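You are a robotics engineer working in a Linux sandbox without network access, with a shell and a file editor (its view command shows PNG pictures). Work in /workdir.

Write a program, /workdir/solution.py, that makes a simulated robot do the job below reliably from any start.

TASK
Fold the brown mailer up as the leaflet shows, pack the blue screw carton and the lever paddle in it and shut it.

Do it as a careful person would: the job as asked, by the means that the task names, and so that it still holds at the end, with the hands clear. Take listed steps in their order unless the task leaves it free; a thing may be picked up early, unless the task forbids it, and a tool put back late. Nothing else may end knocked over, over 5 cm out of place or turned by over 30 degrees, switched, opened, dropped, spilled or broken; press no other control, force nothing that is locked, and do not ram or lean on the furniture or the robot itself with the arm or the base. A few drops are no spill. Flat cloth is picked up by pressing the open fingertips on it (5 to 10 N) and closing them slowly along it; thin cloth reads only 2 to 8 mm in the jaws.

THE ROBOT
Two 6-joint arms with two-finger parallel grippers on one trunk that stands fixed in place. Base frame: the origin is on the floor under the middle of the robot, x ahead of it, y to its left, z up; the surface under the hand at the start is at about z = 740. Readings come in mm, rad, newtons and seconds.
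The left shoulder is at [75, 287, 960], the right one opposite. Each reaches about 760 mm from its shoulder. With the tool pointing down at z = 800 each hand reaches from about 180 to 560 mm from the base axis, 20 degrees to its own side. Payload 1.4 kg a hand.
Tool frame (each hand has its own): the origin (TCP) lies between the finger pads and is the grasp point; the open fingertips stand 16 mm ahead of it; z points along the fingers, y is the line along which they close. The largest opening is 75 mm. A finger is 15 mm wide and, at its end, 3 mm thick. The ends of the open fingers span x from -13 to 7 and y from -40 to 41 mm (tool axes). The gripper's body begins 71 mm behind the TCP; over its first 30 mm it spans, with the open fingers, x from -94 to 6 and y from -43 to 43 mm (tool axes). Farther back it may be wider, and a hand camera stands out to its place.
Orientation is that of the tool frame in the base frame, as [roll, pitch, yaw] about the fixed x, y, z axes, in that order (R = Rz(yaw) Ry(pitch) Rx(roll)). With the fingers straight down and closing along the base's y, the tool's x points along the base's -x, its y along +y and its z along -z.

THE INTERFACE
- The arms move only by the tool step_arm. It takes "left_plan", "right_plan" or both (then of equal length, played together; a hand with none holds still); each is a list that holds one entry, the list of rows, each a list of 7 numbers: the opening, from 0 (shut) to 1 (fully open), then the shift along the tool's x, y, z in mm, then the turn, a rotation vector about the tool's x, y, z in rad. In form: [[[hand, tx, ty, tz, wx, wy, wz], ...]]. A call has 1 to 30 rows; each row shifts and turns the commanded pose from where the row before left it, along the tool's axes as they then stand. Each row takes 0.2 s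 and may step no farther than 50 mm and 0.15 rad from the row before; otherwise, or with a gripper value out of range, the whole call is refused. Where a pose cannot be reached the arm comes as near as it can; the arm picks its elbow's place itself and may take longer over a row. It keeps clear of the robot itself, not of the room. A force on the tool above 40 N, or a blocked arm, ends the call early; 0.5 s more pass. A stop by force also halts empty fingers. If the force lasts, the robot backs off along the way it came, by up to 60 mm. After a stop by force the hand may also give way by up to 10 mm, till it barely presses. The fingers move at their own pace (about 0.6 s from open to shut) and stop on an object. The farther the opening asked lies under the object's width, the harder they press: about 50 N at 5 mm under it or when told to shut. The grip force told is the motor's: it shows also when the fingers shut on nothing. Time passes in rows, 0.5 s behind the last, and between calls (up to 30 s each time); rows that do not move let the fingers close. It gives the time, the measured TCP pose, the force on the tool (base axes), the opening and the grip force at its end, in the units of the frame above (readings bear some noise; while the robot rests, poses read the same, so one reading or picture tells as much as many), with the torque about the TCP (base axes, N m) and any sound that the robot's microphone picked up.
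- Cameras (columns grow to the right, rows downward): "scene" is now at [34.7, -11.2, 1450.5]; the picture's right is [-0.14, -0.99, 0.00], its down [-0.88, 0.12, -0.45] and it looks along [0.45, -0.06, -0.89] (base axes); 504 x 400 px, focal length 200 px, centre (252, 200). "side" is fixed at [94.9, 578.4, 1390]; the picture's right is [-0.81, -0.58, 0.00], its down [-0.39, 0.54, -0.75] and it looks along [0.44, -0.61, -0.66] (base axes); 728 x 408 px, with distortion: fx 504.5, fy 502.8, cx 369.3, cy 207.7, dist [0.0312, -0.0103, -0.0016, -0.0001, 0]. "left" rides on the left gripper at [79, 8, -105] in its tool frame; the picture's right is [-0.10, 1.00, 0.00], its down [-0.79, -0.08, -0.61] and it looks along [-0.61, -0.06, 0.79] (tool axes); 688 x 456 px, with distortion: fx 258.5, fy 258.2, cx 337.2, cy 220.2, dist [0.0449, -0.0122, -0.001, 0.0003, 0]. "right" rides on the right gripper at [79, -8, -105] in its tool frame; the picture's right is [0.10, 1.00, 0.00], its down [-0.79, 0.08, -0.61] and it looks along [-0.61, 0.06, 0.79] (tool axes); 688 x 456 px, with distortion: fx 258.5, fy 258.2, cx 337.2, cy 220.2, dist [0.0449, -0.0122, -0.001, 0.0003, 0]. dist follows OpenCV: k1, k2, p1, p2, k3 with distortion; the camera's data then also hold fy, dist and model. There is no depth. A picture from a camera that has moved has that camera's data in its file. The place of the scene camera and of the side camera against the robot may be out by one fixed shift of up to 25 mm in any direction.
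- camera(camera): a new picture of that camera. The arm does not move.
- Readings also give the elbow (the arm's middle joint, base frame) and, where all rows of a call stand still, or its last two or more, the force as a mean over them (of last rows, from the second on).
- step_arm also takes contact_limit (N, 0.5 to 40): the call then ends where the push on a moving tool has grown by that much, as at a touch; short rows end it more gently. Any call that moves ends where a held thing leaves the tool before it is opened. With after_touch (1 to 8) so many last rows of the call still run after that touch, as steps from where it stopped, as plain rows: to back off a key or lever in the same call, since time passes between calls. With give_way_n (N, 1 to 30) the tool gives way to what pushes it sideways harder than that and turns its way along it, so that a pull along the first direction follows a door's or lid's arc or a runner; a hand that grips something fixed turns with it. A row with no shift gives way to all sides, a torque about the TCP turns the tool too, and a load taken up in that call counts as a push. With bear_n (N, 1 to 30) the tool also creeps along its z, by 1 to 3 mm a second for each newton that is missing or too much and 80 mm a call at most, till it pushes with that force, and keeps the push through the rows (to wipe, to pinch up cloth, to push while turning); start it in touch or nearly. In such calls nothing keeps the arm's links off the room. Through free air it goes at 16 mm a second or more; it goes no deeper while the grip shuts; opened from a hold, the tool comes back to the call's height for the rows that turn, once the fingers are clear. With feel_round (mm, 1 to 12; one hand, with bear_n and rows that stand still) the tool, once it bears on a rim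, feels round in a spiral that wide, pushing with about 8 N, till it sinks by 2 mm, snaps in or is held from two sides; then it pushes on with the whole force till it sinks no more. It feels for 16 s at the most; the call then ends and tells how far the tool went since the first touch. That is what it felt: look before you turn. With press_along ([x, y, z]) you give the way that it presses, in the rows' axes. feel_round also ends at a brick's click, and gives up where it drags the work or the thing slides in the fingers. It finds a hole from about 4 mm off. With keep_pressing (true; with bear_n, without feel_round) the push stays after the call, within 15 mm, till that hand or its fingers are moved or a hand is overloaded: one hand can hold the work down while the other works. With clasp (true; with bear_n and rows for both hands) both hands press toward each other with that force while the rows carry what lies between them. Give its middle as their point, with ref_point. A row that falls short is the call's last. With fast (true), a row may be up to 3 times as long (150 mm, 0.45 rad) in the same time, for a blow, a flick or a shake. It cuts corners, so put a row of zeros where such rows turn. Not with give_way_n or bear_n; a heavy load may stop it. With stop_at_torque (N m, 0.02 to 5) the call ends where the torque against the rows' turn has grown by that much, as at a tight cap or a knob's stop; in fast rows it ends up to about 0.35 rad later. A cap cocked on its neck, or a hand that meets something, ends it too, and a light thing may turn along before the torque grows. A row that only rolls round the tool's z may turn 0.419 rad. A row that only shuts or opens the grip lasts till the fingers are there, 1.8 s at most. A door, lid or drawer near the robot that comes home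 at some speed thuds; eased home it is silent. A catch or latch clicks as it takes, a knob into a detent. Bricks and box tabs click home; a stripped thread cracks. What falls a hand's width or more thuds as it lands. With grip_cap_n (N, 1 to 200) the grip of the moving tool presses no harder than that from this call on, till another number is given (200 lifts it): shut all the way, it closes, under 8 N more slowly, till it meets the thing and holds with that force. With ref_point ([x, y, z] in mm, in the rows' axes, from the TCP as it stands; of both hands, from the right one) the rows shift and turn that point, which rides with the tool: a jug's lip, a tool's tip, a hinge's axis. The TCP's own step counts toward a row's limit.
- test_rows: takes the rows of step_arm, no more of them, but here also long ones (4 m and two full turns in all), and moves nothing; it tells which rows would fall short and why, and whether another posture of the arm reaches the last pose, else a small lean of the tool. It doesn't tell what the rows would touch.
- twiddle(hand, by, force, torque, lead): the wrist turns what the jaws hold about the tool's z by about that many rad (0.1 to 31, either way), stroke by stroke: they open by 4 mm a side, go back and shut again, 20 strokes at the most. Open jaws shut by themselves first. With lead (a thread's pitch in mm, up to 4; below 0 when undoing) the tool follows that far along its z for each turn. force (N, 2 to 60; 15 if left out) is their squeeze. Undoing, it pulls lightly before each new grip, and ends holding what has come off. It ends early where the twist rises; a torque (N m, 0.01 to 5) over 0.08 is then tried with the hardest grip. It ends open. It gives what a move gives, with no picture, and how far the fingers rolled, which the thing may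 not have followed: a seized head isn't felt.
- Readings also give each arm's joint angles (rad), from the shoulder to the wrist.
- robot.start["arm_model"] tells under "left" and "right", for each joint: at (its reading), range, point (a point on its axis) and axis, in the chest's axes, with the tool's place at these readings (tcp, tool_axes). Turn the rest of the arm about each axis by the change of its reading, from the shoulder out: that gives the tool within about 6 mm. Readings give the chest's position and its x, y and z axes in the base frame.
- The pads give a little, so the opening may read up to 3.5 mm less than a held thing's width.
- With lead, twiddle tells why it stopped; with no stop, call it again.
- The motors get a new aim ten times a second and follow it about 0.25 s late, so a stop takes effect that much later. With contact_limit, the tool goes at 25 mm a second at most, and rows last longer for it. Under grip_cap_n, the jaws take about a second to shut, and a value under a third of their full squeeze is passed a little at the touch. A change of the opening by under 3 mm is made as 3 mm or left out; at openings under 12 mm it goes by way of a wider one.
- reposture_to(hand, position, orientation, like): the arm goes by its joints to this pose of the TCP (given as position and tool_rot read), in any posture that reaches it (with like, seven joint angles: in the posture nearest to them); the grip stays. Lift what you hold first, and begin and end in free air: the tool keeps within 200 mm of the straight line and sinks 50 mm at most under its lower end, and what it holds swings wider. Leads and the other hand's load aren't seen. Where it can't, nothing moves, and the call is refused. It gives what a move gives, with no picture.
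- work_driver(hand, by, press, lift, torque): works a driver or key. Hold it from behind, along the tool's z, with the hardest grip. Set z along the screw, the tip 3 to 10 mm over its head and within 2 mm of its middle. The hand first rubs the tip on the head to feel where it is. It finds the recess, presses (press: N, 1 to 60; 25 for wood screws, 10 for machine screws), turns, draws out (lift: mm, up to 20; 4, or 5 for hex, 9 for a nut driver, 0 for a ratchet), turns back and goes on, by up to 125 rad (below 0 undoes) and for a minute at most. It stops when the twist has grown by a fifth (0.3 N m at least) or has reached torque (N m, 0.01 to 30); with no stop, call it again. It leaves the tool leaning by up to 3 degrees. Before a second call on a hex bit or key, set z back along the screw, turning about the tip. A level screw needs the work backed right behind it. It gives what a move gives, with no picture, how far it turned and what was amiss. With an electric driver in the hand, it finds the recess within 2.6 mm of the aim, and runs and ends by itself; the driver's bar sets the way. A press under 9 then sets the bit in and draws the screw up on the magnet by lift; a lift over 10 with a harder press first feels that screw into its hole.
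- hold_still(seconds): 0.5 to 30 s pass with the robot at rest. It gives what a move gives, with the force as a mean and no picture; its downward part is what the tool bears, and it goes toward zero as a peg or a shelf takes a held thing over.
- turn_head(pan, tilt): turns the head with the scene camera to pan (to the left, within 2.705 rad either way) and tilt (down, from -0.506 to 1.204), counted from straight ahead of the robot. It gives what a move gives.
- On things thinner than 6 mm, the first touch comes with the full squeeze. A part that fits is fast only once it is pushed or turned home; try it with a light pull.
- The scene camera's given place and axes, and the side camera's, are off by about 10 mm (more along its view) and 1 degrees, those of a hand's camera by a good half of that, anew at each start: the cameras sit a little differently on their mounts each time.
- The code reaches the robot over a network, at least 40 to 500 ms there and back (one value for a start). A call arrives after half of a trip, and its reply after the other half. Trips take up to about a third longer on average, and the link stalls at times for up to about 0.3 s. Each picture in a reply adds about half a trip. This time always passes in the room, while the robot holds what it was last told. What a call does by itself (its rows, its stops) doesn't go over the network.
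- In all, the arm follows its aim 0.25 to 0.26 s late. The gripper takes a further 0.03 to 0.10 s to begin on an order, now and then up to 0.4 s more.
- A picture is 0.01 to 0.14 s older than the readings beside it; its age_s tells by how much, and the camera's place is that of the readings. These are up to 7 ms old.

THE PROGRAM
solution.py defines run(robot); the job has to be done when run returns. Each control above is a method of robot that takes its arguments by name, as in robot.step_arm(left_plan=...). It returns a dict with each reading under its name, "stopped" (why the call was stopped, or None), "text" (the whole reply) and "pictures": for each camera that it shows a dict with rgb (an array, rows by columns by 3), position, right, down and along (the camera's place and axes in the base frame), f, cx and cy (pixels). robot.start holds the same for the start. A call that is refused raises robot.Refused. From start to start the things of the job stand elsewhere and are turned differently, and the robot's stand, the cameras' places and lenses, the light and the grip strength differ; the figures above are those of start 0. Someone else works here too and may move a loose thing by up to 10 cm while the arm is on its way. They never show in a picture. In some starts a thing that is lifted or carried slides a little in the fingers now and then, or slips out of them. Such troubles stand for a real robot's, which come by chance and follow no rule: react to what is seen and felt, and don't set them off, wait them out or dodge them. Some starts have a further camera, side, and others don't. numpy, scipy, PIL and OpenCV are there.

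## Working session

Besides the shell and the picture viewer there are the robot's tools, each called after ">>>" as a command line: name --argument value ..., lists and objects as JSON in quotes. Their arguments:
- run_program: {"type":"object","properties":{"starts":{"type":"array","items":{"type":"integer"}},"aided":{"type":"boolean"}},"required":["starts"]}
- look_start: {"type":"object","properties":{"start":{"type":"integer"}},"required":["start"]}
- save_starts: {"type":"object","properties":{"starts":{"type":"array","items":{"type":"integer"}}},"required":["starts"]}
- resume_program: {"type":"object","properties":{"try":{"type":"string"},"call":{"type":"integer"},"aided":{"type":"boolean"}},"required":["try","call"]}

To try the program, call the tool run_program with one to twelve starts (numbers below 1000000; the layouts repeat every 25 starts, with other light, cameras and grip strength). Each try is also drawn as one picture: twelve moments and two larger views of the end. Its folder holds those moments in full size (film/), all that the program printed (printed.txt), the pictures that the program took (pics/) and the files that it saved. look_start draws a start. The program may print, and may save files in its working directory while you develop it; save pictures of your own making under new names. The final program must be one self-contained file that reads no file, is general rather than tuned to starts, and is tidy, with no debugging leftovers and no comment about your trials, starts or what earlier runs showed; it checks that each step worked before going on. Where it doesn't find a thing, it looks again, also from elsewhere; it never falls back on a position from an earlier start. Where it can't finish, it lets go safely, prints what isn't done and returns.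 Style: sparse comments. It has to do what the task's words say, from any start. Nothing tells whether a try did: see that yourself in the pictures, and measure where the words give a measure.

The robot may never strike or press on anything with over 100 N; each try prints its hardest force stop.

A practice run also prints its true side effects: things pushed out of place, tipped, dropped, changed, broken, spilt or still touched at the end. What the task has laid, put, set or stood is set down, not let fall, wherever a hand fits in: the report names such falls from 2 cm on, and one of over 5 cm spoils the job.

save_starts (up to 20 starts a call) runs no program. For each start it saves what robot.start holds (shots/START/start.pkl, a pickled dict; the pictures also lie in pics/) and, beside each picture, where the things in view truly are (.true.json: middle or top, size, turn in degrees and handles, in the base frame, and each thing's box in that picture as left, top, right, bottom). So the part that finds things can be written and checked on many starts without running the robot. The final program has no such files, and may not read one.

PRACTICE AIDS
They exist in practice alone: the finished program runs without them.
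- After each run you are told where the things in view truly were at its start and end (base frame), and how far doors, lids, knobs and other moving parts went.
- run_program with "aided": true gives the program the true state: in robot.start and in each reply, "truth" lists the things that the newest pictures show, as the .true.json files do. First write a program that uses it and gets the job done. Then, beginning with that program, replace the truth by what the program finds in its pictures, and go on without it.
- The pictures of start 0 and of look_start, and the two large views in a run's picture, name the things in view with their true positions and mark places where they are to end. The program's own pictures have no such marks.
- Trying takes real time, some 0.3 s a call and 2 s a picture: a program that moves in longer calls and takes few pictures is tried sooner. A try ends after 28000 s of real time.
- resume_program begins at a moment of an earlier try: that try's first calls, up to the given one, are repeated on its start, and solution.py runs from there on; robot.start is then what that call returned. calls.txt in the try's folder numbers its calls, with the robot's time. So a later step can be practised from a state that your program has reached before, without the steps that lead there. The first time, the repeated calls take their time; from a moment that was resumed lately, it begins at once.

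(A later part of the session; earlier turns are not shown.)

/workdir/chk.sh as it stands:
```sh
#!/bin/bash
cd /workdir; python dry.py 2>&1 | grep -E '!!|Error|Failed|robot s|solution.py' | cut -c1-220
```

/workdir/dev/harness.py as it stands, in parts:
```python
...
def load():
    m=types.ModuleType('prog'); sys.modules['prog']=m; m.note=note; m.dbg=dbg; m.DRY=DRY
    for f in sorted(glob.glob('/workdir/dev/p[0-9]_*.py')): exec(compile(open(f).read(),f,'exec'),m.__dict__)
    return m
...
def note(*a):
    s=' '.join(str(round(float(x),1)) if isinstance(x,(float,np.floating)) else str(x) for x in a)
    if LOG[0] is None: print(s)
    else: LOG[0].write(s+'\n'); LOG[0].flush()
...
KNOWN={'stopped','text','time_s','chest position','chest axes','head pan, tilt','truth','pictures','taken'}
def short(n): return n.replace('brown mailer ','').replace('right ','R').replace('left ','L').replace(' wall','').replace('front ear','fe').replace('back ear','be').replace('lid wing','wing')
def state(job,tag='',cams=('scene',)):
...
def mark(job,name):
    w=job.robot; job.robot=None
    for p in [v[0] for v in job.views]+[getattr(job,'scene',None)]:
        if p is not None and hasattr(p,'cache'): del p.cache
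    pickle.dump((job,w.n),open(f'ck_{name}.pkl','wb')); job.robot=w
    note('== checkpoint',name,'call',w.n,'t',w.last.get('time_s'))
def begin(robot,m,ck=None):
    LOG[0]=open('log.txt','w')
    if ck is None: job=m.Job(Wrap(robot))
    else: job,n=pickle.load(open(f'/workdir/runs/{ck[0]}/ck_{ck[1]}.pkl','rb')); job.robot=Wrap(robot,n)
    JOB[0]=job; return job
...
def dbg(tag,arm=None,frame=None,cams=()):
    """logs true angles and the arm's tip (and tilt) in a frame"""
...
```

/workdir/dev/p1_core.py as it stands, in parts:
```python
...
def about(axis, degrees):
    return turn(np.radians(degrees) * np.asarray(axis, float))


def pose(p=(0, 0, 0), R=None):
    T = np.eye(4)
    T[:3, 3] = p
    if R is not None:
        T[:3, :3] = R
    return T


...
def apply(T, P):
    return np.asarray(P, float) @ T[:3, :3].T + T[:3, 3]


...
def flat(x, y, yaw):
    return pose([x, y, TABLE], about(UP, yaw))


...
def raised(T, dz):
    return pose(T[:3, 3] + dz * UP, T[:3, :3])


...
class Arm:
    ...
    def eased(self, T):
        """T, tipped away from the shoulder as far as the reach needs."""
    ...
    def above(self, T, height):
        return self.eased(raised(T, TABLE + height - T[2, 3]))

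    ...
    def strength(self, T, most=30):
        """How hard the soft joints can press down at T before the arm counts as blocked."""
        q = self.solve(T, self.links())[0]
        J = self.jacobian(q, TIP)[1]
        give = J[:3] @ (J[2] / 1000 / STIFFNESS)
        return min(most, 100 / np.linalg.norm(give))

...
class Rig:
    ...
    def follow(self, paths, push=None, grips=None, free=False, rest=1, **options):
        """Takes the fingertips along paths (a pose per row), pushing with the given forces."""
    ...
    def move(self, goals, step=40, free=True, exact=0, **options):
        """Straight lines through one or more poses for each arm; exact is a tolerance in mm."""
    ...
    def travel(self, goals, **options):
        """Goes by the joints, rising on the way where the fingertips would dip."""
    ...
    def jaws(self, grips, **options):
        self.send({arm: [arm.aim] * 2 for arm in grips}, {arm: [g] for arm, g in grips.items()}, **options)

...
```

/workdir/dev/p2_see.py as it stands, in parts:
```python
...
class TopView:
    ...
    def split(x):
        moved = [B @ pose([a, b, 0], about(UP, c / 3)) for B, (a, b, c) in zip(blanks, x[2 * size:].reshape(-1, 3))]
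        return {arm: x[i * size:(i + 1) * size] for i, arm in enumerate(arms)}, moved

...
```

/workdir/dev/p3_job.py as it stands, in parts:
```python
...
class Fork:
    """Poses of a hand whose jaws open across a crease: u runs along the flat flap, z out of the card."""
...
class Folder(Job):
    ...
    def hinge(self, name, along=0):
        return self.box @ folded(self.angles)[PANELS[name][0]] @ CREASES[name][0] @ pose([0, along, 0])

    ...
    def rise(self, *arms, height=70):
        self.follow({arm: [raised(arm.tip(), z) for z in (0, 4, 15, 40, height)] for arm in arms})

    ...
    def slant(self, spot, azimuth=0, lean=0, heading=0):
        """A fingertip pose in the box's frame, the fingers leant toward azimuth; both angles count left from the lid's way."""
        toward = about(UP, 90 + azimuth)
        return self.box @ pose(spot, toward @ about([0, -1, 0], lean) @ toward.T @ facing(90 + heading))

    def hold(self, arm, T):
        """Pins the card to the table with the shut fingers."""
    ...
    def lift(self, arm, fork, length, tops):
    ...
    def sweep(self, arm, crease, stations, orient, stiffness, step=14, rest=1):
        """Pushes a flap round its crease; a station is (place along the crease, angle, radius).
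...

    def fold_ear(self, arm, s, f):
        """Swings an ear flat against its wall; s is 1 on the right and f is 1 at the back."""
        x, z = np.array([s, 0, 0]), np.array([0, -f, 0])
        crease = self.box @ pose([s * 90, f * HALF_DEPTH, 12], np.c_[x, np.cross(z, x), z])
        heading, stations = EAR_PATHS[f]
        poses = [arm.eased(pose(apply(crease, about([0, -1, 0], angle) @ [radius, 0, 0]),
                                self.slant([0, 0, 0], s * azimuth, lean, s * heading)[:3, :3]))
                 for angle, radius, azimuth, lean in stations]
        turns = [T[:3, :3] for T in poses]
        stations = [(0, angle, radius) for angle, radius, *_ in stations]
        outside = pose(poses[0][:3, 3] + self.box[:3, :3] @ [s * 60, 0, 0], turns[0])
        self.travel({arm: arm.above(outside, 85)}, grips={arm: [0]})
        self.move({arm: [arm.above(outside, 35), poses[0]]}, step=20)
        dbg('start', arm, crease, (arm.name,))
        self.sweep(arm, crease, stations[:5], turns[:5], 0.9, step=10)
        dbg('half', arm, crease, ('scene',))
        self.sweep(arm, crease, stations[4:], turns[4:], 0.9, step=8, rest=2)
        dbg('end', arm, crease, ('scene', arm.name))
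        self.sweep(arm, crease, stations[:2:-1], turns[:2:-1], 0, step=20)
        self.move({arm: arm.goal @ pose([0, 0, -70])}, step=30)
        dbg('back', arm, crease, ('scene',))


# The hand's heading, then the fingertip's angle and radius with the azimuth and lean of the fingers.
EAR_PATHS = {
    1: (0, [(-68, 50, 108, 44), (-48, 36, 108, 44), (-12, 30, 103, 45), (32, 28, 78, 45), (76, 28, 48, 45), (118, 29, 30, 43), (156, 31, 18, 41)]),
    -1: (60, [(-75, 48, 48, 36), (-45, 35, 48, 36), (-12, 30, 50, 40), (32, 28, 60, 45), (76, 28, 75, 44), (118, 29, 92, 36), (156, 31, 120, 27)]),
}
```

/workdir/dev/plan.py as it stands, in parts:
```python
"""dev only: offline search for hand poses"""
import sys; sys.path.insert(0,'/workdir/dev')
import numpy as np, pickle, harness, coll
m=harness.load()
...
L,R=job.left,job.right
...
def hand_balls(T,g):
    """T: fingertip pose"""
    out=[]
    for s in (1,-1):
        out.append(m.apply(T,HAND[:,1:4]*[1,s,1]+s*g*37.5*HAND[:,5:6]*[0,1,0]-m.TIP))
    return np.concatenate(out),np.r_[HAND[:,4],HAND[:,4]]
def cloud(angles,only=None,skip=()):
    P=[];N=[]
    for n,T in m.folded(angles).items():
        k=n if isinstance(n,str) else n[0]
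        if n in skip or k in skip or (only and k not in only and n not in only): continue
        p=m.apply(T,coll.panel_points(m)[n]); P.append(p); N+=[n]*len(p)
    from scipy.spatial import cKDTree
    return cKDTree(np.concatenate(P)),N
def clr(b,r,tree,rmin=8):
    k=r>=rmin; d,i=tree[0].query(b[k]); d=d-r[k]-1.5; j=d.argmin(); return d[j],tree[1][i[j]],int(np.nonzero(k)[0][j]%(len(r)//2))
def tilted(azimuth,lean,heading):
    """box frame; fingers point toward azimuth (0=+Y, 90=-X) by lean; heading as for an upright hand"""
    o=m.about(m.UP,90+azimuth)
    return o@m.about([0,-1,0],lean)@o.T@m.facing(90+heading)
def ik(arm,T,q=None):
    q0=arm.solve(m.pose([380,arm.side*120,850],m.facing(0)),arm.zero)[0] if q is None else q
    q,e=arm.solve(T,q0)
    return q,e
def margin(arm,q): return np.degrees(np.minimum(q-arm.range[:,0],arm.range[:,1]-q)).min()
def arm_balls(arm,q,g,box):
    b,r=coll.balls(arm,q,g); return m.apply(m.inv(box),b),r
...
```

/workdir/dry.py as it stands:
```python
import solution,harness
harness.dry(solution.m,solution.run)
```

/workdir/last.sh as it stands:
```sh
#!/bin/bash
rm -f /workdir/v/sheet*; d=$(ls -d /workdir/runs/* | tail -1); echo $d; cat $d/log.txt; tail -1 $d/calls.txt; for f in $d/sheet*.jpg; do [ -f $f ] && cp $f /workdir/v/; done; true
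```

```bash
cd /workdir
cat > /tmp/s6.py <<'E'
import sys; sys.path.insert(0,'/workdir/dev')
from plan import *
from scipy.optimize import minimize
box=m.flat(380,0,-90)
def tip(th,r,f=1): a=np.radians(th); return [90+r*np.cos(a), f*(56.5-r*np.sin(a)),12]
def P(spot,az,lean,h): return m.pose(spot,tilted(az,lean,h))
lids=[cloud({'back':w,'lid':l,'tuck':22,'front':90},only=['lid','wing','tuck','back']) for w,l in ((88,-15),(88,-28),(78,-30))]
front=cloud({'front':90,('front ear',1):-34},only=['front',('front ear',1)])
def rep(th,r,az,lean,h,hold=None):
    T=P(tip(th,r),az,lean,h); b,rr=hand_balls(T,0)
    q,e=ik(R,box@T)
    ear=cloud({'back':88,('back ear',1):min(172,th+14)},only=[('back ear',1)])
    out=[round(clr(b,rr,c,9)[0]) for c in lids]+[round(clr(b,rr,front,9)[0]),round(clr(b,rr,ear,9)[0]),round((b[:,2]-rr)[rr>8].min()-3)]
    if hold is not None:
        a,ra=arm_balls(R,q,0,box); out.append(round((np.linalg.norm(a[:,None]-hold[0][None],axis=-1)-ra[:,None]-hold[1]).min()))
    return (th,r,az,lean,h),out,round(e,1),round(margin(R,q)),round(np.degrees(q[2]))
def holder(x,y,az,lean,h):
    T=P([x,y,4],az,lean,h); q,e=ik(L,box@T); b,rr=hand_balls(T,0)
    ears=cloud({'back':90,'front':90,('back ear',-1):95,('front ear',-1):95},only=[('back ear',-1),('front ear',-1)])
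    print('holder',(x,y,az,lean,h),[round(clr(b,rr,c,8)[0]) for c in lids+[front,ears]],round(e,1),L.strength(box@T))
    return arm_balls(L,q,0,box)
H=holder(-38,-26,-65,22,0)
print('lids x3, front, ear, floor, holder')
for s in m.EAR_PATHS[1][1]: print(rep(*s,0,H))
print()
for hh in ((-38,-26,-65,22,0),(-45,-15,-65,28,-30),(-45,-20,-60,30,-20),(-45,-10,-70,30,-45),(-45,-25,-70,28,-15)):
    H=holder(*hh)
    for s in ((118,28,62,50,90),(140,29,50,48,90),(158,31,40,45,85),(158,31,45,48,70),(158,31,35,45,50)): print('  ',rep(*s,H))
for s in ((-68,50,108,44,0),(-12,30,103,45,0),(32,28,100,45,0),(80,28,100,45,0),(20,45,90,50,90),(60,32,90,50,90),(90,28,85,50,90)): print(rep(*s,H))
E
python /tmp/s6.py
```

```text
holder (-38, -26, -65, 22, 0) [2, 2, 13, 12, 1] 0.0 22.75513931115479
lids x3, front, ear, floor, holder
((-68, 50, 108, 44, 0), [50, 36, 14, 145, 10, 18, 167], np.float64(65.9), 18, 52)
((-48, 36, 108, 44, 0), [34, 23, 7, 133, 1, 18, 167], np.float64(0.0), 25, 55)
((-12, 30, 103, 45, 0), [20, 15, 15, 118, 9, 19, 169], np.float64(0.0), 38, 73)
((32, 28, 78, 45, 0), [12, 13, 14, 65, 12, 22, 158], np.float64(0.0), 47, 112)
((76, 28, 48, 45, 0), [-10, -2, 16, 14, 10, 26, 136], np.float64(0.0), 39, 136)
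((118, 29, 30, 43, 0), [-2, 6, 21, 17, 8, 29, 103], np.float64(0.0), 39, 136)
((156, 31, 18, 41, 0), [-8, 1, 16, 24, 3, 31, 71], np.float64(0.0), 47, 128)

holder (-38, -26, -65, 22, 0) [2, 2, 13, 12, 1] 0.0 22.75513931115479
   ((118, 28, 62, 50, 90), [24, 24, 30, 24, 13, 20, 81], np.float64(0.0), 36, 139)
   ((140, 29, 50, 48, 90), [22, 22, 29, 13, 15, 25, 58], np.float64(0.0), 36, 139)
   ((158, 31, 40, 45, 85), [17, 17, 24, 8, 14, 26, 41], np.float64(0.0), 40, 135)
   ((158, 31, 45, 48, 70), [14, 14, 21, 13, 12, 24, 52], np.float64(0.0), 40, 135)
   ((158, 31, 35, 45, 50), [11, 12, 21, 17, 7, 28, 51], np.float64(0.0), 43, 132)
holder (-45, -15, -65, 28, -30) [5, 9, 21, 13, -6] 0.0 20.852708772763318
   ((118, 28, 62, 50, 90), [24, 24, 30, 24, 13, 20, 71], np.float64(0.0), 36, 139)
   ((140, 29, 50, 48, 90), [22, 22, 29, 13, 15, 25, 50], np.float64(0.0), 36, 139)
   ((158, 31, 40, 45, 85), [17, 17, 24, 8, 14, 26, 31], np.float64(0.0), 40, 135)
   ((158, 31, 45, 48, 70), [14, 14, 21, 13, 12, 24, 40], np.float64(0.0), 40, 135)
   ((158, 31, 35, 45, 50), [11, 12, 21, 17, 7, 28, 36], np.float64(0.0), 43, 132)
holder (-45, -20, -60, 30, -20) [10, 13, 24, 7, -9] 0.0 19.451181598887253
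   ((118, 28, 62, 50, 90), [24, 24, 30, 24, 13, 20, 82], np.float64(0.0), 36, 139)
   ((140, 29, 50, 48, 90), [22, 22, 29, 13, 15, 25, 61], np.float64(0.0), 36, 139)
   ((158, 31, 40, 45, 85), [17, 17, 24, 8, 14, 26, 43], np.float64(0.0), 40, 135)
   ((158, 31, 45, 48, 70), [14, 14, 21, 13, 12, 24, 51], np.float64(0.0), 40, 135)
   ((158, 31, 35, 45, 50), [11, 12, 21, 17, 7, 28, 48], np.float64(0.0), 43, 132)
holder (-45, -10, -70, 30, -45) [10, 15, 28, 16, -3] 0.0 20.48305343915053
   ((118, 28, 62, 50, 90), [24, 24, 30, 24, 13, 20, 61], np.float64(0.0), 36, 139)
   ((140, 29, 50, 48, 90), [22, 22, 29, 13, 15, 25, 39], np.float64(0.0), 36, 139)
   ((158, 31, 40, 45, 85), [17, 17, 24, 8, 14, 26, 19], np.float64(0.0), 40, 135)
   ((158, 31, 45, 48, 70), [14, 14, 21, 13, 12, 24, 27], np.float64(0.0), 40, 135)
   ((158, 31, 35, 45, 50), [11, 12, 21, 17, 7, 28, 26], np.float64(0.0), 43, 132)
holder (-45, -25, -70, 28, -15) [3, 5, 15, 9, -9] 0.0 21.941453317473623
   ((118, 28, 62, 50, 90), [24, 24, 30, 24, 13, 20, 88], np.float64(0.0), 36, 139)
   ((140, 29, 50, 48, 90), [22, 22, 29, 13, 15, 25, 67], np.float64(0.0), 36, 139)
   ((158, 31, 40, 45, 85), [17, 17, 24, 8, 14, 26, 48], np.float64(0.0), 40, 135)
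   ((158, 31, 45, 48, 70), [14, 14, 21, 13, 12, 24, 56], np.float64(0.0), 40, 135)
   ((158, 31, 35, 45, 50), [11, 12, 21, 17, 7, 28, 52], np.float64(0.0), 43, 132)
((-68, 50, 108, 44, 0), [50, 36, 14, 145, 10, 18, 173], np.float64(65.9), 18, 52)
((-12, 30, 103, 45, 0), [20, 15, 15, 118, 9, 19, 168], np.float64(0.0), 38, 73)
((32, 28, 100, 45, 0), [12, 14, 8, 98, 19, 19, 162], np.float64(0.0), 43, 86)
((80, 28, 100, 45, 0), [4, -3, -4, 79, 15, 19, 144], np.float64(0.0), 43, 91)
((20, 45, 90, 50, 90), [5, 15, 31, 93, 7, 13, 152], np.float64(0.0), 39, 114)
((60, 32, 90, 50, 90), [6, 15, 29, 70, 8, 13, 126], np.float64(0.0), 40, 117)
((90, 28, 85, 50, 90), [9, 18, 28, 58, 9, 13, 110], np.float64(0.0), 43, 123)
```

```bash
cd /workdir; cat > /tmp/s7.py <<'E'
exec(open('/tmp/s6.py').read().split('H=holder(-38')[0])
def repf(th,r,az,lean,h,hold):
    T=P(tip(th,r,-1),az,lean,h); b,rr=hand_balls(T,0); q,e=ik(R,box@T)
    a,ra=arm_balls(R,q,0,box)
    be=cloud({'back':88,('back ear',1):95},only=[('back ear',1)])
    return (th,r,az,lean,h),[round(clr(b,rr,c,9)[0]) for c in lids+[front,be]],round((np.linalg.norm(a[:,None]-hold[0][None],axis=-1)-ra[:,None]-hold[1]).min()),round(e,1)
for hh in ((-35,-12,-70,26,-45),(-35,-15,-70,24,-35),(-38,-8,-75,24,-55),(-40,-12,-70,20,-45),(-45,-12,-70,15,-45)):
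    H=holder(*hh)
    for s in ((140,29,50,48,75),(158,31,42,46,65)): print('  ',rep(*s,H))
    for s in m.EAR_PATHS[-1][1][-2:]: print('  f',repf(*s,60,H))
for s in ((-68,50,95,44,-10),(-48,38,95,44,-10),(-12,33,95,45,-10),(32,33,95,45,-15),(70,33,95,45,-20),(70,33,95,52,-20),(70,36,80,52,-20),(15,48,85,50,70),(15,48,70,50,60),(60,32,75,50,70),(90,28,70,50,70),(118,28,60,50,70)): print(rep(*s,H))
E
python /tmp/s7.py
```

```text
holder (-35, -12, -70, 26, -45) [10, 14, 26, 16, 8] 0.0 21.717490886028838
   ((140, 29, 50, 48, 75), [20, 20, 27, 14, 12, 24, 25], np.float64(0.0), 38, 137)
   ((158, 31, 42, 46, 65), [14, 14, 21, 14, 11, 28, 8], np.float64(0.0), 42, 133)
  f ((118, 29, 92, 36, 60), [23, 33, 46, 12, 10], 36, np.float64(0.0))
  f ((156, 31, 120, 27, 60), [10, 18, 32, 9, 14], 1, np.float64(0.0))
holder (-35, -15, -70, 24, -35) [3, 7, 19, 16, 8] 0.0 22.949734616969746
   ((140, 29, 50, 48, 75), [20, 20, 27, 14, 12, 24, 31], np.float64(0.0), 38, 137)
   ((158, 31, 42, 46, 65), [14, 14, 21, 14, 11, 28, 16], np.float64(0.0), 42, 133)
  f ((118, 29, 92, 36, 60), [23, 33, 46, 12, 10], 41, np.float64(0.0))
  f ((156, 31, 120, 27, 60), [10, 18, 32, 9, 14], 9, np.float64(0.0))
holder (-38, -8, -75, 24, -55) [10, 16, 28, 21, 11] 0.0 23.231301341940654
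   ((140, 29, 50, 48, 75), [20, 20, 27, 14, 12, 24, 18], np.float64(0.0), 38, 137)
   ((158, 31, 42, 46, 65), [14, 14, 21, 14, 11, 28, 2], np.float64(0.0), 42, 133)
  f ((118, 29, 92, 36, 60), [23, 33, 46, 12, 10], 29, np.float64(0.0))
  f ((156, 31, 120, 27, 60), [10, 18, 32, 9, 14], -7, np.float64(0.0))
holder (-40, -12, -70, 20, -45) [6, 9, 21, 18, 11] 0.0 25.2944159529143
   ((140, 29, 50, 48, 75), [20, 20, 27, 14, 12, 24, 19], np.float64(0.0), 38, 137)
   ((158, 31, 42, 46, 65), [14, 14, 21, 14, 11, 28, 6], np.float64(0.0), 42, 133)
  f ((118, 29, 92, 36, 60), [23, 33, 46, 12, 10], 29, np.float64(0.0))
  f ((156, 31, 120, 27, 60), [10, 18, 32, 9, 14], -3, np.float64(0.0))
holder (-45, -12, -70, 15, -45) [2, 6, 17, 20, 12] 0.0 29.29975197985965
   ((140, 29, 50, 48, 75), [20, 20, 27, 14, 12, 24, 14], np.float64(0.0), 38, 137)
   ((158, 31, 42, 46, 65), [14, 14, 21, 14, 11, 28, -1], np.float64(0.0), 42, 133)
  f ((118, 29, 92, 36, 60), [23, 33, 46, 12, 10], 24, np.float64(0.0))
  f ((156, 31, 120, 27, 60), [10, 18, 32, 9, 14], -5, np.float64(0.0))
((-68, 50, 95, 44, -10), [40, 28, 11, 122, 7, 19, 132], np.float64(0.0), 43, 68)
((-48, 38, 95, 44, -10), [29, 21, 12, 114, -1, 19, 129], np.float64(0.0), 44, 76)
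((-12, 33, 95, 45, -10), [24, 21, 23, 106, 7, 19, 128], np.float64(0.0), 43, 85)
((32, 33, 95, 45, -15), [21, 23, 24, 92, 21, 15, 121], np.float64(0.0), 43, 94)
((70, 33, 95, 45, -20), [14, 17, 18, 76, 21, 11, 107], np.float64(0.0), 43, 99)
((70, 33, 95, 52, -20), [24, 27, 29, 80, 24, 1, 107], np.float64(0.0), 36, 98)
((70, 36, 80, 52, -20), [32, 33, 36, 55, 25, 15, 108], np.float64(0.0), 39, 117)
((15, 48, 85, 50, 70), [-10, -6, 14, 105, 11, 15, 109], np.float64(0.0), 40, 114)
((15, 48, 70, 50, 60), [-5, 4, 23, 90, 8, 14, 107], np.float64(0.0), 46, 128)
((60, 32, 75, 50, 70), [7, 19, 32, 64, 6, 13, 71], np.float64(0.0), 46, 129)
((90, 28, 70, 50, 70), [16, 20, 31, 48, 9, 13, 52], np.float64(0.0), 43, 132)
((118, 28, 60, 50, 70), [22, 22, 29, 29, 10, 14, 33], np.float64(0.0), 38, 137)
```

```bash
cd /workdir; python - <<'E'
s=open('dev/p3_job.py').read()
i=s.index('    def fold_ear(self')
s=s[:i]+'''    def fold_ear(self, arm, s, f):
        """Swings an ear flat against its wall; s is 1 on the right and f is 1 at the back."""
        x, z = np.array([s, 0, 0]), np.array([0, -f, 0])
        crease = self.box @ pose([s * 90, f * HALF_DEPTH, 12], np.c_[x, np.cross(z, x), z])
        for k, (retreat, path) in enumerate(EAR_PATHS[f]):
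            poses = [arm.eased(pose(apply(crease, about([0, -1, 0], angle) @ [radius, 0, 0]),
                                    self.slant([0, 0, 0], s * azimuth, lean, s * heading)[:3, :3]))
                     for angle, radius, azimuth, lean, heading in path]
            turns = [T[:3, :3] for T in poses]
            stations = [(0, angle, radius) for angle, radius, *_ in path]
            outside = pose(poses[0][:3, 3] + self.box[:3, :3] @ [s * 55, 0, 0], turns[0])
            if k == 0:
                self.travel({arm: arm.above(outside, 85)}, grips={arm: [0]})
            self.move({arm: [arm.above(outside, 40), poses[0]]}, step=20)
            dbg('start', arm, crease)
            self.sweep(arm, crease, stations, turns, 0.9, step=9, rest=2)
            dbg('end', arm, crease, ('scene',))
            self.sweep(arm, crease, stations[:-retreat - 1:-1], turns[:-retreat - 1:-1], 0, step=20, rest=0)
            self.move({arm: arm.goal @ pose([0, 0, -70])}, step=30)
        dbg('back', arm, crease, ('scene',))

    def trace(self, arm, fork, stations, step=12, **options):
        """Takes the inner fingertip through stations of u, z, lean, jaw width and the push along u and z."""
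        rows = []
        for a, b in zip(stations, stations[1:]):
            change = np.subtract(b, a)
            count = 1 + int(max(np.hypot(*change[:2]) / step, abs(change[2]) / 7, abs(change[3]) / 16))
            rows += [a + change * k / count for k in range(1, count + 1)]
        self.follow({arm: [fork(*row[:4]) for row in rows]}, push={arm: [fork.frame[:3, :3] @ [row[4], 0, row[5]] for row in rows]},
                    grips={arm: [row[3] / 75 for row in rows]}, **options)


# For each stroke: how many stations to go back by, then stations of the fingertip's angle and radius
# with the azimuth, lean and heading of the fingers.
EAR_PATHS = {
    1: [(2, [(-68, 50, 98, 44, -10), (-48, 38, 98, 44, -10), (-12, 32, 95, 45, -10), (32, 31, 90, 48, -15), (72, 33, 80, 52, -20)]),
        (4, [(12, 62, 88, 50, 88), (30, 38, 88, 50, 88), (60, 31, 85, 50, 85), (90, 28, 75, 50, 80), (118, 28, 60, 50, 75),
             (140, 28, 50, 48, 75), (158, 30, 42, 46, 68)])],
    -1: [(4, [(-75, 48, 48, 36, 60), (-45, 35, 48, 36, 60), (-12, 30, 50, 40, 60), (32, 28, 60, 45, 60), (76, 28, 75, 44, 60),
              (118, 29, 92, 36, 60), (156, 31, 120, 27, 60)])],
}
'''
open('dev/p3_job.py','w').write(s)
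E
cat > solution.py <<'E'
import sys; sys.path.insert(0,'/workdir/dev')
from harness import *
m=load(); globals().update({k:v for k,v in m.__dict__.items() if k[0]!='_'})
@guard
def run(robot):
    j=begin(robot,m,('045_start8','right')); L,R=j.left,j.right; s=1; arm=R
    fork=j.lift(arm,Fork(arm,j.hinge(('inner',s)),s),62.3,(32,35))
    j.rise(arm); dbg('lifted',arm,None,('scene',arm.name))
    mark(j,'lifted')
    fork=Fork(arm,j.hinge(('outer',s),-8*s),s,25)
    S=[(160,8,-52,0,0,0),(112,4,-52,0,-0.3,0),(97,21,-52,0,-0.3,0.5),(75,44,-48,0,-0.7,0.9),(42,73,-40,0,-1.3,0.7),(2,86,-30,0,-2,0),(-21,85,-22,0,-2,-1.2),(-37,76,-15,0,-1.2,-2.5),
       (-37,74,-8,50,-1,-2.8),(-37,60,0,50,0,-3),(-35,44,0,44,0,-3),(-26,29,0,31,0,-2),(-9,21,0,11,0,-1)]
    j.travel({arm:raised(fork(*S[0][:4]),70)},grips={arm:[0]}); j.move({arm:fork(*S[0][:4])},step=15,free=False)
    for a,b in ((0,1),(1,4),(4,7),(7,9),(9,11)):
        j.trace(arm,fork,S[a:b+1]); dbg(f'S{b}',arm,fork.frame,('scene',arm.name))
    j.trace(arm,fork,S[11:],grip_cap_n=25); j.jaws({arm:0}); dbg('shut',arm,fork.frame,('scene',arm.name)); note(j.sounds)
    j.jaws({arm:0.4},grip_cap_n=200); j.rise(arm,height=90); dbg('done',arm,fork.frame,('scene',arm.name))
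E
./chk.sh
```

```text
 robot s 47.0
```

>>> resume_program --try "045_start8" --call 189 --aided true

```text
start 8: the program ran to its end; ended at 382 s after 47 calls; force stops 0; side effects: spares is still touched; picture: runs/046_start8/film.png
truly, at the start (base frame, mm): brown mailer middle [426.0, -13.0, 741.0], turned -79.0 degrees; blue screw carton middle [332.0, 430.0, 750.0], turned -137.0 degrees; brown mailer inside top [430.0, -12.0, 743.0], turned -79.0 degrees; lever paddle middle [528.0, -310.0, 748.0], turned -148.0 degrees; brown mailer left inner wall middle [388.0, 180.0, 741.0], turned to 0.0 degrees (shut 90.0, open 0.0); brown mailer right front ear middle [361.0, -143.0, 741.0], turned to -0.0 degrees (shut 90.0, open 0.0); brown mailer left wall top middle [395.0, 146.0, 741.0], turned to 0.0 degrees (shut 90.0, open 0.0); brown mailer left outer wall middle [402.0, 111.0, 741.0], turned to -0.0 degrees (shut 90.0, open 0.0); brown mailer front wall middle [339.0, -30.0, 741.0], turned to 0.0 degrees (shut 90.0, open 0.0); brown mailer left front ear middle [318.0, 83.0, 741.0], turned to -0.0 degrees (shut 90.0, open 0.0); brown mailer right outer wall middle [450.0, -137.0, 741.0], turned to -0.0 degrees (shut 90.0, open 0.0); brown mailer right wall top middle [456.0, -172.0, 741.0], turned to 0.0 degrees (shut 90.0, open 0.0); brown mailer left back ear middle [490.0, 116.0, 741.0], turned to 0.0 degrees (shut 90.0, open 0.0); brown mailer right inner wall middle [463.0, -207.0, 741.0], turned to 0.0 degrees (shut 90.0, open 0.0); brown mailer right back ear middle [534.0, -109.0, 741.0], turned to 0.0 degrees (shut 90.0, open 0.0); brown mailer back wall middle [513.0, 4.0, 741.0], turned to -0.0 degrees (shut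 90.0, open 0.0)
truly, at the end (base frame, mm): brown mailer middle [406.0, 9.0, 741.0], turned -84.0 degrees; blue screw carton middle [332.0, 430.0, 750.0], turned -137.0 degrees; brown mailer inside top [410.0, 9.0, 743.0], turned -84.0 degrees; lever paddle middle [528.0, -310.0, 748.0], turned -148.0 degrees; brown mailer front wall middle [349.0, 3.0, 774.0], turned to 89.1 degrees (shut 90.0, open 0.0); brown mailer right inner wall middle [421.0, -132.0, 804.0], turned to 15.9 degrees (shut 90.0, open 0.0); brown mailer left front ear middle [323.0, 111.0, 772.0], turned to -36.1 degrees (shut 90.0, open 0.0); brown mailer left outer wall middle [392.0, 134.0, 742.0], turned to 0.7 degrees (shut 90.0, open 0.0); brown mailer back wall middle [468.0, 15.0, 774.0], turned to 79.7 degrees (shut 90.0, open 0.0); brown mailer right front ear middle [384.0, -88.0, 773.0], turned to 80.2 degrees (shut 90.0, open 0.0); brown mailer right wall top middle [422.0, -143.0, 770.0], turned to 71.5 degrees (shut 90.0, open 0.0); brown mailer right back ear middle [452.0, -77.0, 777.0], turned to 89.5 degrees (shut 90.0, open 0.0); brown mailer left back ear middle [469.0, 127.0, 770.0], turned to -32.0 degrees (shut 90.0, open 0.0); brown mailer right outer wall middle [419.0, -114.0, 754.0], turned to 22.9 degrees (shut 90.0, open 0.0); brown mailer left wall top middle [389.0, 170.0, 742.0], turned to 0.3 degrees (shut 90.0, open 0.0); brown mailer right lid wing middle [521.0, -85.0, 847.0], turned to -2.8 degrees (shut 90.0, open 0.0)
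truly, parts that move: brown mailer left inner wall turns from 90 (shut) to 0 (open) degrees: 0 at the start, 0 to 0.1 on the way, 0.1 at the end; brown mailer right front ear turns from 90 (shut) to 0 (open) degrees: -0 at the start, -32.5 to 172 on the way, 80.2 at the end; brown mailer left wall top turns from 90 (shut) to 0 (open) degrees: 0 at the start, 0 to 0.3 on the way, 0.3 at the end; brown mailer left outer wall turns from 90 (shut) to 0 (open) degrees: -0 at the start, -0 to 0.8 on the way, 0.7 at the end; brown mailer front wall turns from 90 (shut) to 0 (open) degrees: 0 at the start, 0 to 92.8 on the way, 89.1 at the end; brown mailer left front ear turns from 90 (shut) to 0 (open) degrees: -0 at the start, -36.2 to -0 on the way, -36.1 at the end; brown mailer right outer wall turns from 90 (shut) to 0 (open) degrees: -0 at the start, -0.1 to 92.1 on the way, 22.9 at the end; brown mailer right wall top turns from 90 (shut) to 0 (open) degrees: 0 at the start, -1.2 to 126.3 on the way, 71.5 at the end
```

```bash
cd /workdir; ./last.sh
```

```text
/workdir/runs/046_start8
lift 0 28
#195 hover | box [402.0, 0.0, 741.0] -89.0 0 | back=79 front=84 Lbe=-31 Lfe=-36 Rbe=95 Rfe=94
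     tip [30.9 -2.2  3.8] goal [29.8 -0.   6. ] rot err [-0.2 -0.2 -0.2] F [ 0.8 -7.9  5.2] open 74.9 grip 0.1
#196 landed | box [402.0, 0.0, 741.0] -89.0 0 | back=79 front=84 Lbe=-31 Lfe=-36 Rbe=95 Rfe=94
     tip [30.7 -1.7 -3. ] goal [29.8 -0.  -0. ] rot err [-0.3 -0.4 -0. ] F [ -0.2  -0.3 -19.9] open 74.8 grip 0.1
#197 loaded | box [402.0, 0.0, 741.0] -89.0 0 | back=79 front=84 Lbe=-31 Lfe=-36 Rbe=95 Rfe=94
     tip [31.5 -1.6 -4.8] goal [30.7 -1.7 -3. ] rot err [ 0.  -0.3 -0.2] F [ -2.1  -0.7 -30.2] open 74.8 grip 0.0
#198 loaded | box [402.0, 0.0, 741.0] -89.0 0 | back=79 front=84 Lbe=-31 Lfe=-36 Rbe=95 Rfe=94
     tip [31.  -2.2 -5.4] goal [31.5 -1.6 -4.8] rot err [-0.1 -0.   0.1] F [ -2.6  -0.1 -30.9] open 74.8 grip 0.0
#199 squeezed | box [402.0, 0.0, 741.0] -89.0 0 | back=79 front=84 Lbe=-31 Lfe=-36 Rbe=95 Rfe=94
     tip [32.9  1.3  0.4] goal [34.  0.  0.] rot err [-0.5 -0.1 -0.1] F [ -6.6   5.8 -31. ] open 67.0 grip 12.0
  [ 200 the right forearm leant on something, up to 18 N :  ]
#201 stroke | box [406.0, 9.0, 742.0] -84.0 0 | back=85 front=84 Lbe=-32 Lfe=-36 Rbe=95 Rfe=94 Rinner=3 Rwing=-12
     tip [ 9.8 18.2 11.7] goal [28.4  0.  19.3] rot err [ 2.1 11.1 -7.8] F [-22.4   7.4 -31. ] open 54.3 grip 0.2
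  [ 202 the right forearm leant on something, up to 18 N :  ]
#203 back | box [406.0, 9.0, 741.0] -84.0 0 | back=79 front=84 Lbe=-32 Lfe=-36 Rbe=95 Rfe=94 Rinner=3
     tip [31.7 19.2  2.3] goal [37.5  0.  -0. ] rot err [ 4.1  0.  -2.1] F [  6.2 -11.2 -20.4] open 75.0 grip 0.0
#204 squeezed | box [406.0, 9.0, 741.0] -84.0 0 | back=79 front=84 Lbe=-32 Lfe=-36 Rbe=95 Rfe=94 Rinner=3
     tip [30.1 15.8 -1. ] goal [34.  0.  0.] rot err [ 3.5  0.2 -1. ] F [ -2.1   3.6 -31.1] open 66.1 grip 10.0
#206 stroke | box [406.0, 9.0, 742.0] -84.0 0 | back=79 front=84 Lbe=-32 Lfe=-36 Rbe=95 Rfe=94 Rinner=36 Rwing=-16
     tip [18.6 19.9 19. ] goal [27.1  0.  20.5] rot err [ 3.8  3.  -0.3] F [-18.   13.5 -30.9] open 60.4 grip 10.4
#208 back | box [406.0, 9.0, 741.0] -84.0 0 | back=79 front=84 Lbe=-32 Lfe=-36 Rbe=95 Rfe=94 Rinner=11
     tip [36.2 18.9  2.2] goal [37.5  0.  -0. ] rot err [ 4.4 -0.  -1.4] F [  2.1  -4.1 -20.9] open 75.0 grip 0.1
#211 lifted | box [406.0, 9.0, 741.0] -84.0 0 | back=79 front=84 Lbe=-32 Lfe=-36 Rbe=95 Rfe=94 Rinner=11 Rwing=-3
     tip [195.2  15.   70.6] goal [194.9  16.7  68.1] rot err [-0.   0.2 -0.1] F [-1.7 10.3  6.6] open 75.0 grip 0.0
== checkpoint lifted call 211 t 350.8
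#216 S1 | box [406.0, 9.0, 741.0] -84.0 0 | back=79 front=84 Lbe=-32 Lfe=-36 Rbe=95 Rfe=94 Rinner=14
     tip [117.4  -0.4   2.5] goal [112.   0.   4.] rot err [-0.4  0.2 -1.5] F [-8.   1.9 -6.5] open 0.0 grip 42.4
#219 S4 | box [406.0, 9.0, 741.0] -84.0 0 | back=79 front=84 Lbe=-32 Lfe=-36 Rbe=95 Rfe=94 Rinner=20 Rwing=-3 Router=53 Rwall top=5
     tip [41.3  3.8 74.8] goal [42.  0. 73.] rot err [ 0.4  0.6 -0.1] F [-2.8 -0.4 12.1] open 0.0 grip 42.6
#222 S7 | box [406.0, 9.0, 741.0] -84.0 0 | back=79 front=84 Lbe=-32 Lfe=-36 lid=-30 Rbe=101 Rfe=112 Rinner=33 Rwing=-3 Router=92 Rwall top=44
     tip [-33.    2.   75.1] goal [-37.   0.  76.] rot err [ 0.  -0.7 -0.7] F [-11.1   9.8  -2.8] open 0.0 grip 42.4
#225 S9 | box [406.0, 9.0, 741.0] -84.0 0 | back=79 front=84 Lbe=-32 Lfe=-36 Rbe=95 Rfe=94 Rinner=28 Rwing=-3 Router=44 Rwall top=75
     tip [-5.4  6.6 61.8] goal [-12.   0.  60.] rot err [ 1.3 -1.6 -0.9] F [-10.4   8.2  -3.8] open 49.9 grip 0.7
#228 S11 | box [406.0, 9.0, 741.0] -84.0 0 | back=80 front=90 Lbe=-32 Lfe=-36 Rbe=90 Rfe=70 Rinner=23 Rwing=-3 Router=7 Rwall top=109
     tip [13.7  8.8 32.6] goal [-10.5   0.   29. ] rot err [ 1.4 -4.4 -2.7] F [ -1.8  -1.9 -11.8] open 31.7 grip 4.4
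#232 shut | box [406.0, 9.0, 741.0] -84.0 0 | back=80 front=93 Lbe=-32 Lfe=-36 Rfe=58 Rinner=11 Rwing=-3 Rwall top=120
     tip [16.7 10.1 31. ] goal [-3.5  0.  21. ] rot err [ 2.2 -5.  -2.1] F [  3.8  -1.9 -14.8] open 25.2 grip 25.8
[]
#236 done | box [406.0, 9.0, 741.0] -84.0 0 | back=80 front=89 Lbe=-32 Lfe=-36 Rbe=90 Rfe=80 Rinner=16 Rwing=-3 Router=23 Rwall top=72
     tip [  8.6   8.7 117.4] goal [  5.7   8.3 115.3] rot err [ 0.3 -0.1 -0.3] F [-4.6  5.8  8.6] open 30.1 grip 0.1
== checkpoint end call 236 t 380.8
real s 143.7 {'step_arm': array([ 27., 116.,  62.]), 'camera': array([20., 27.,  0.])}
236 381.6 s camera
```

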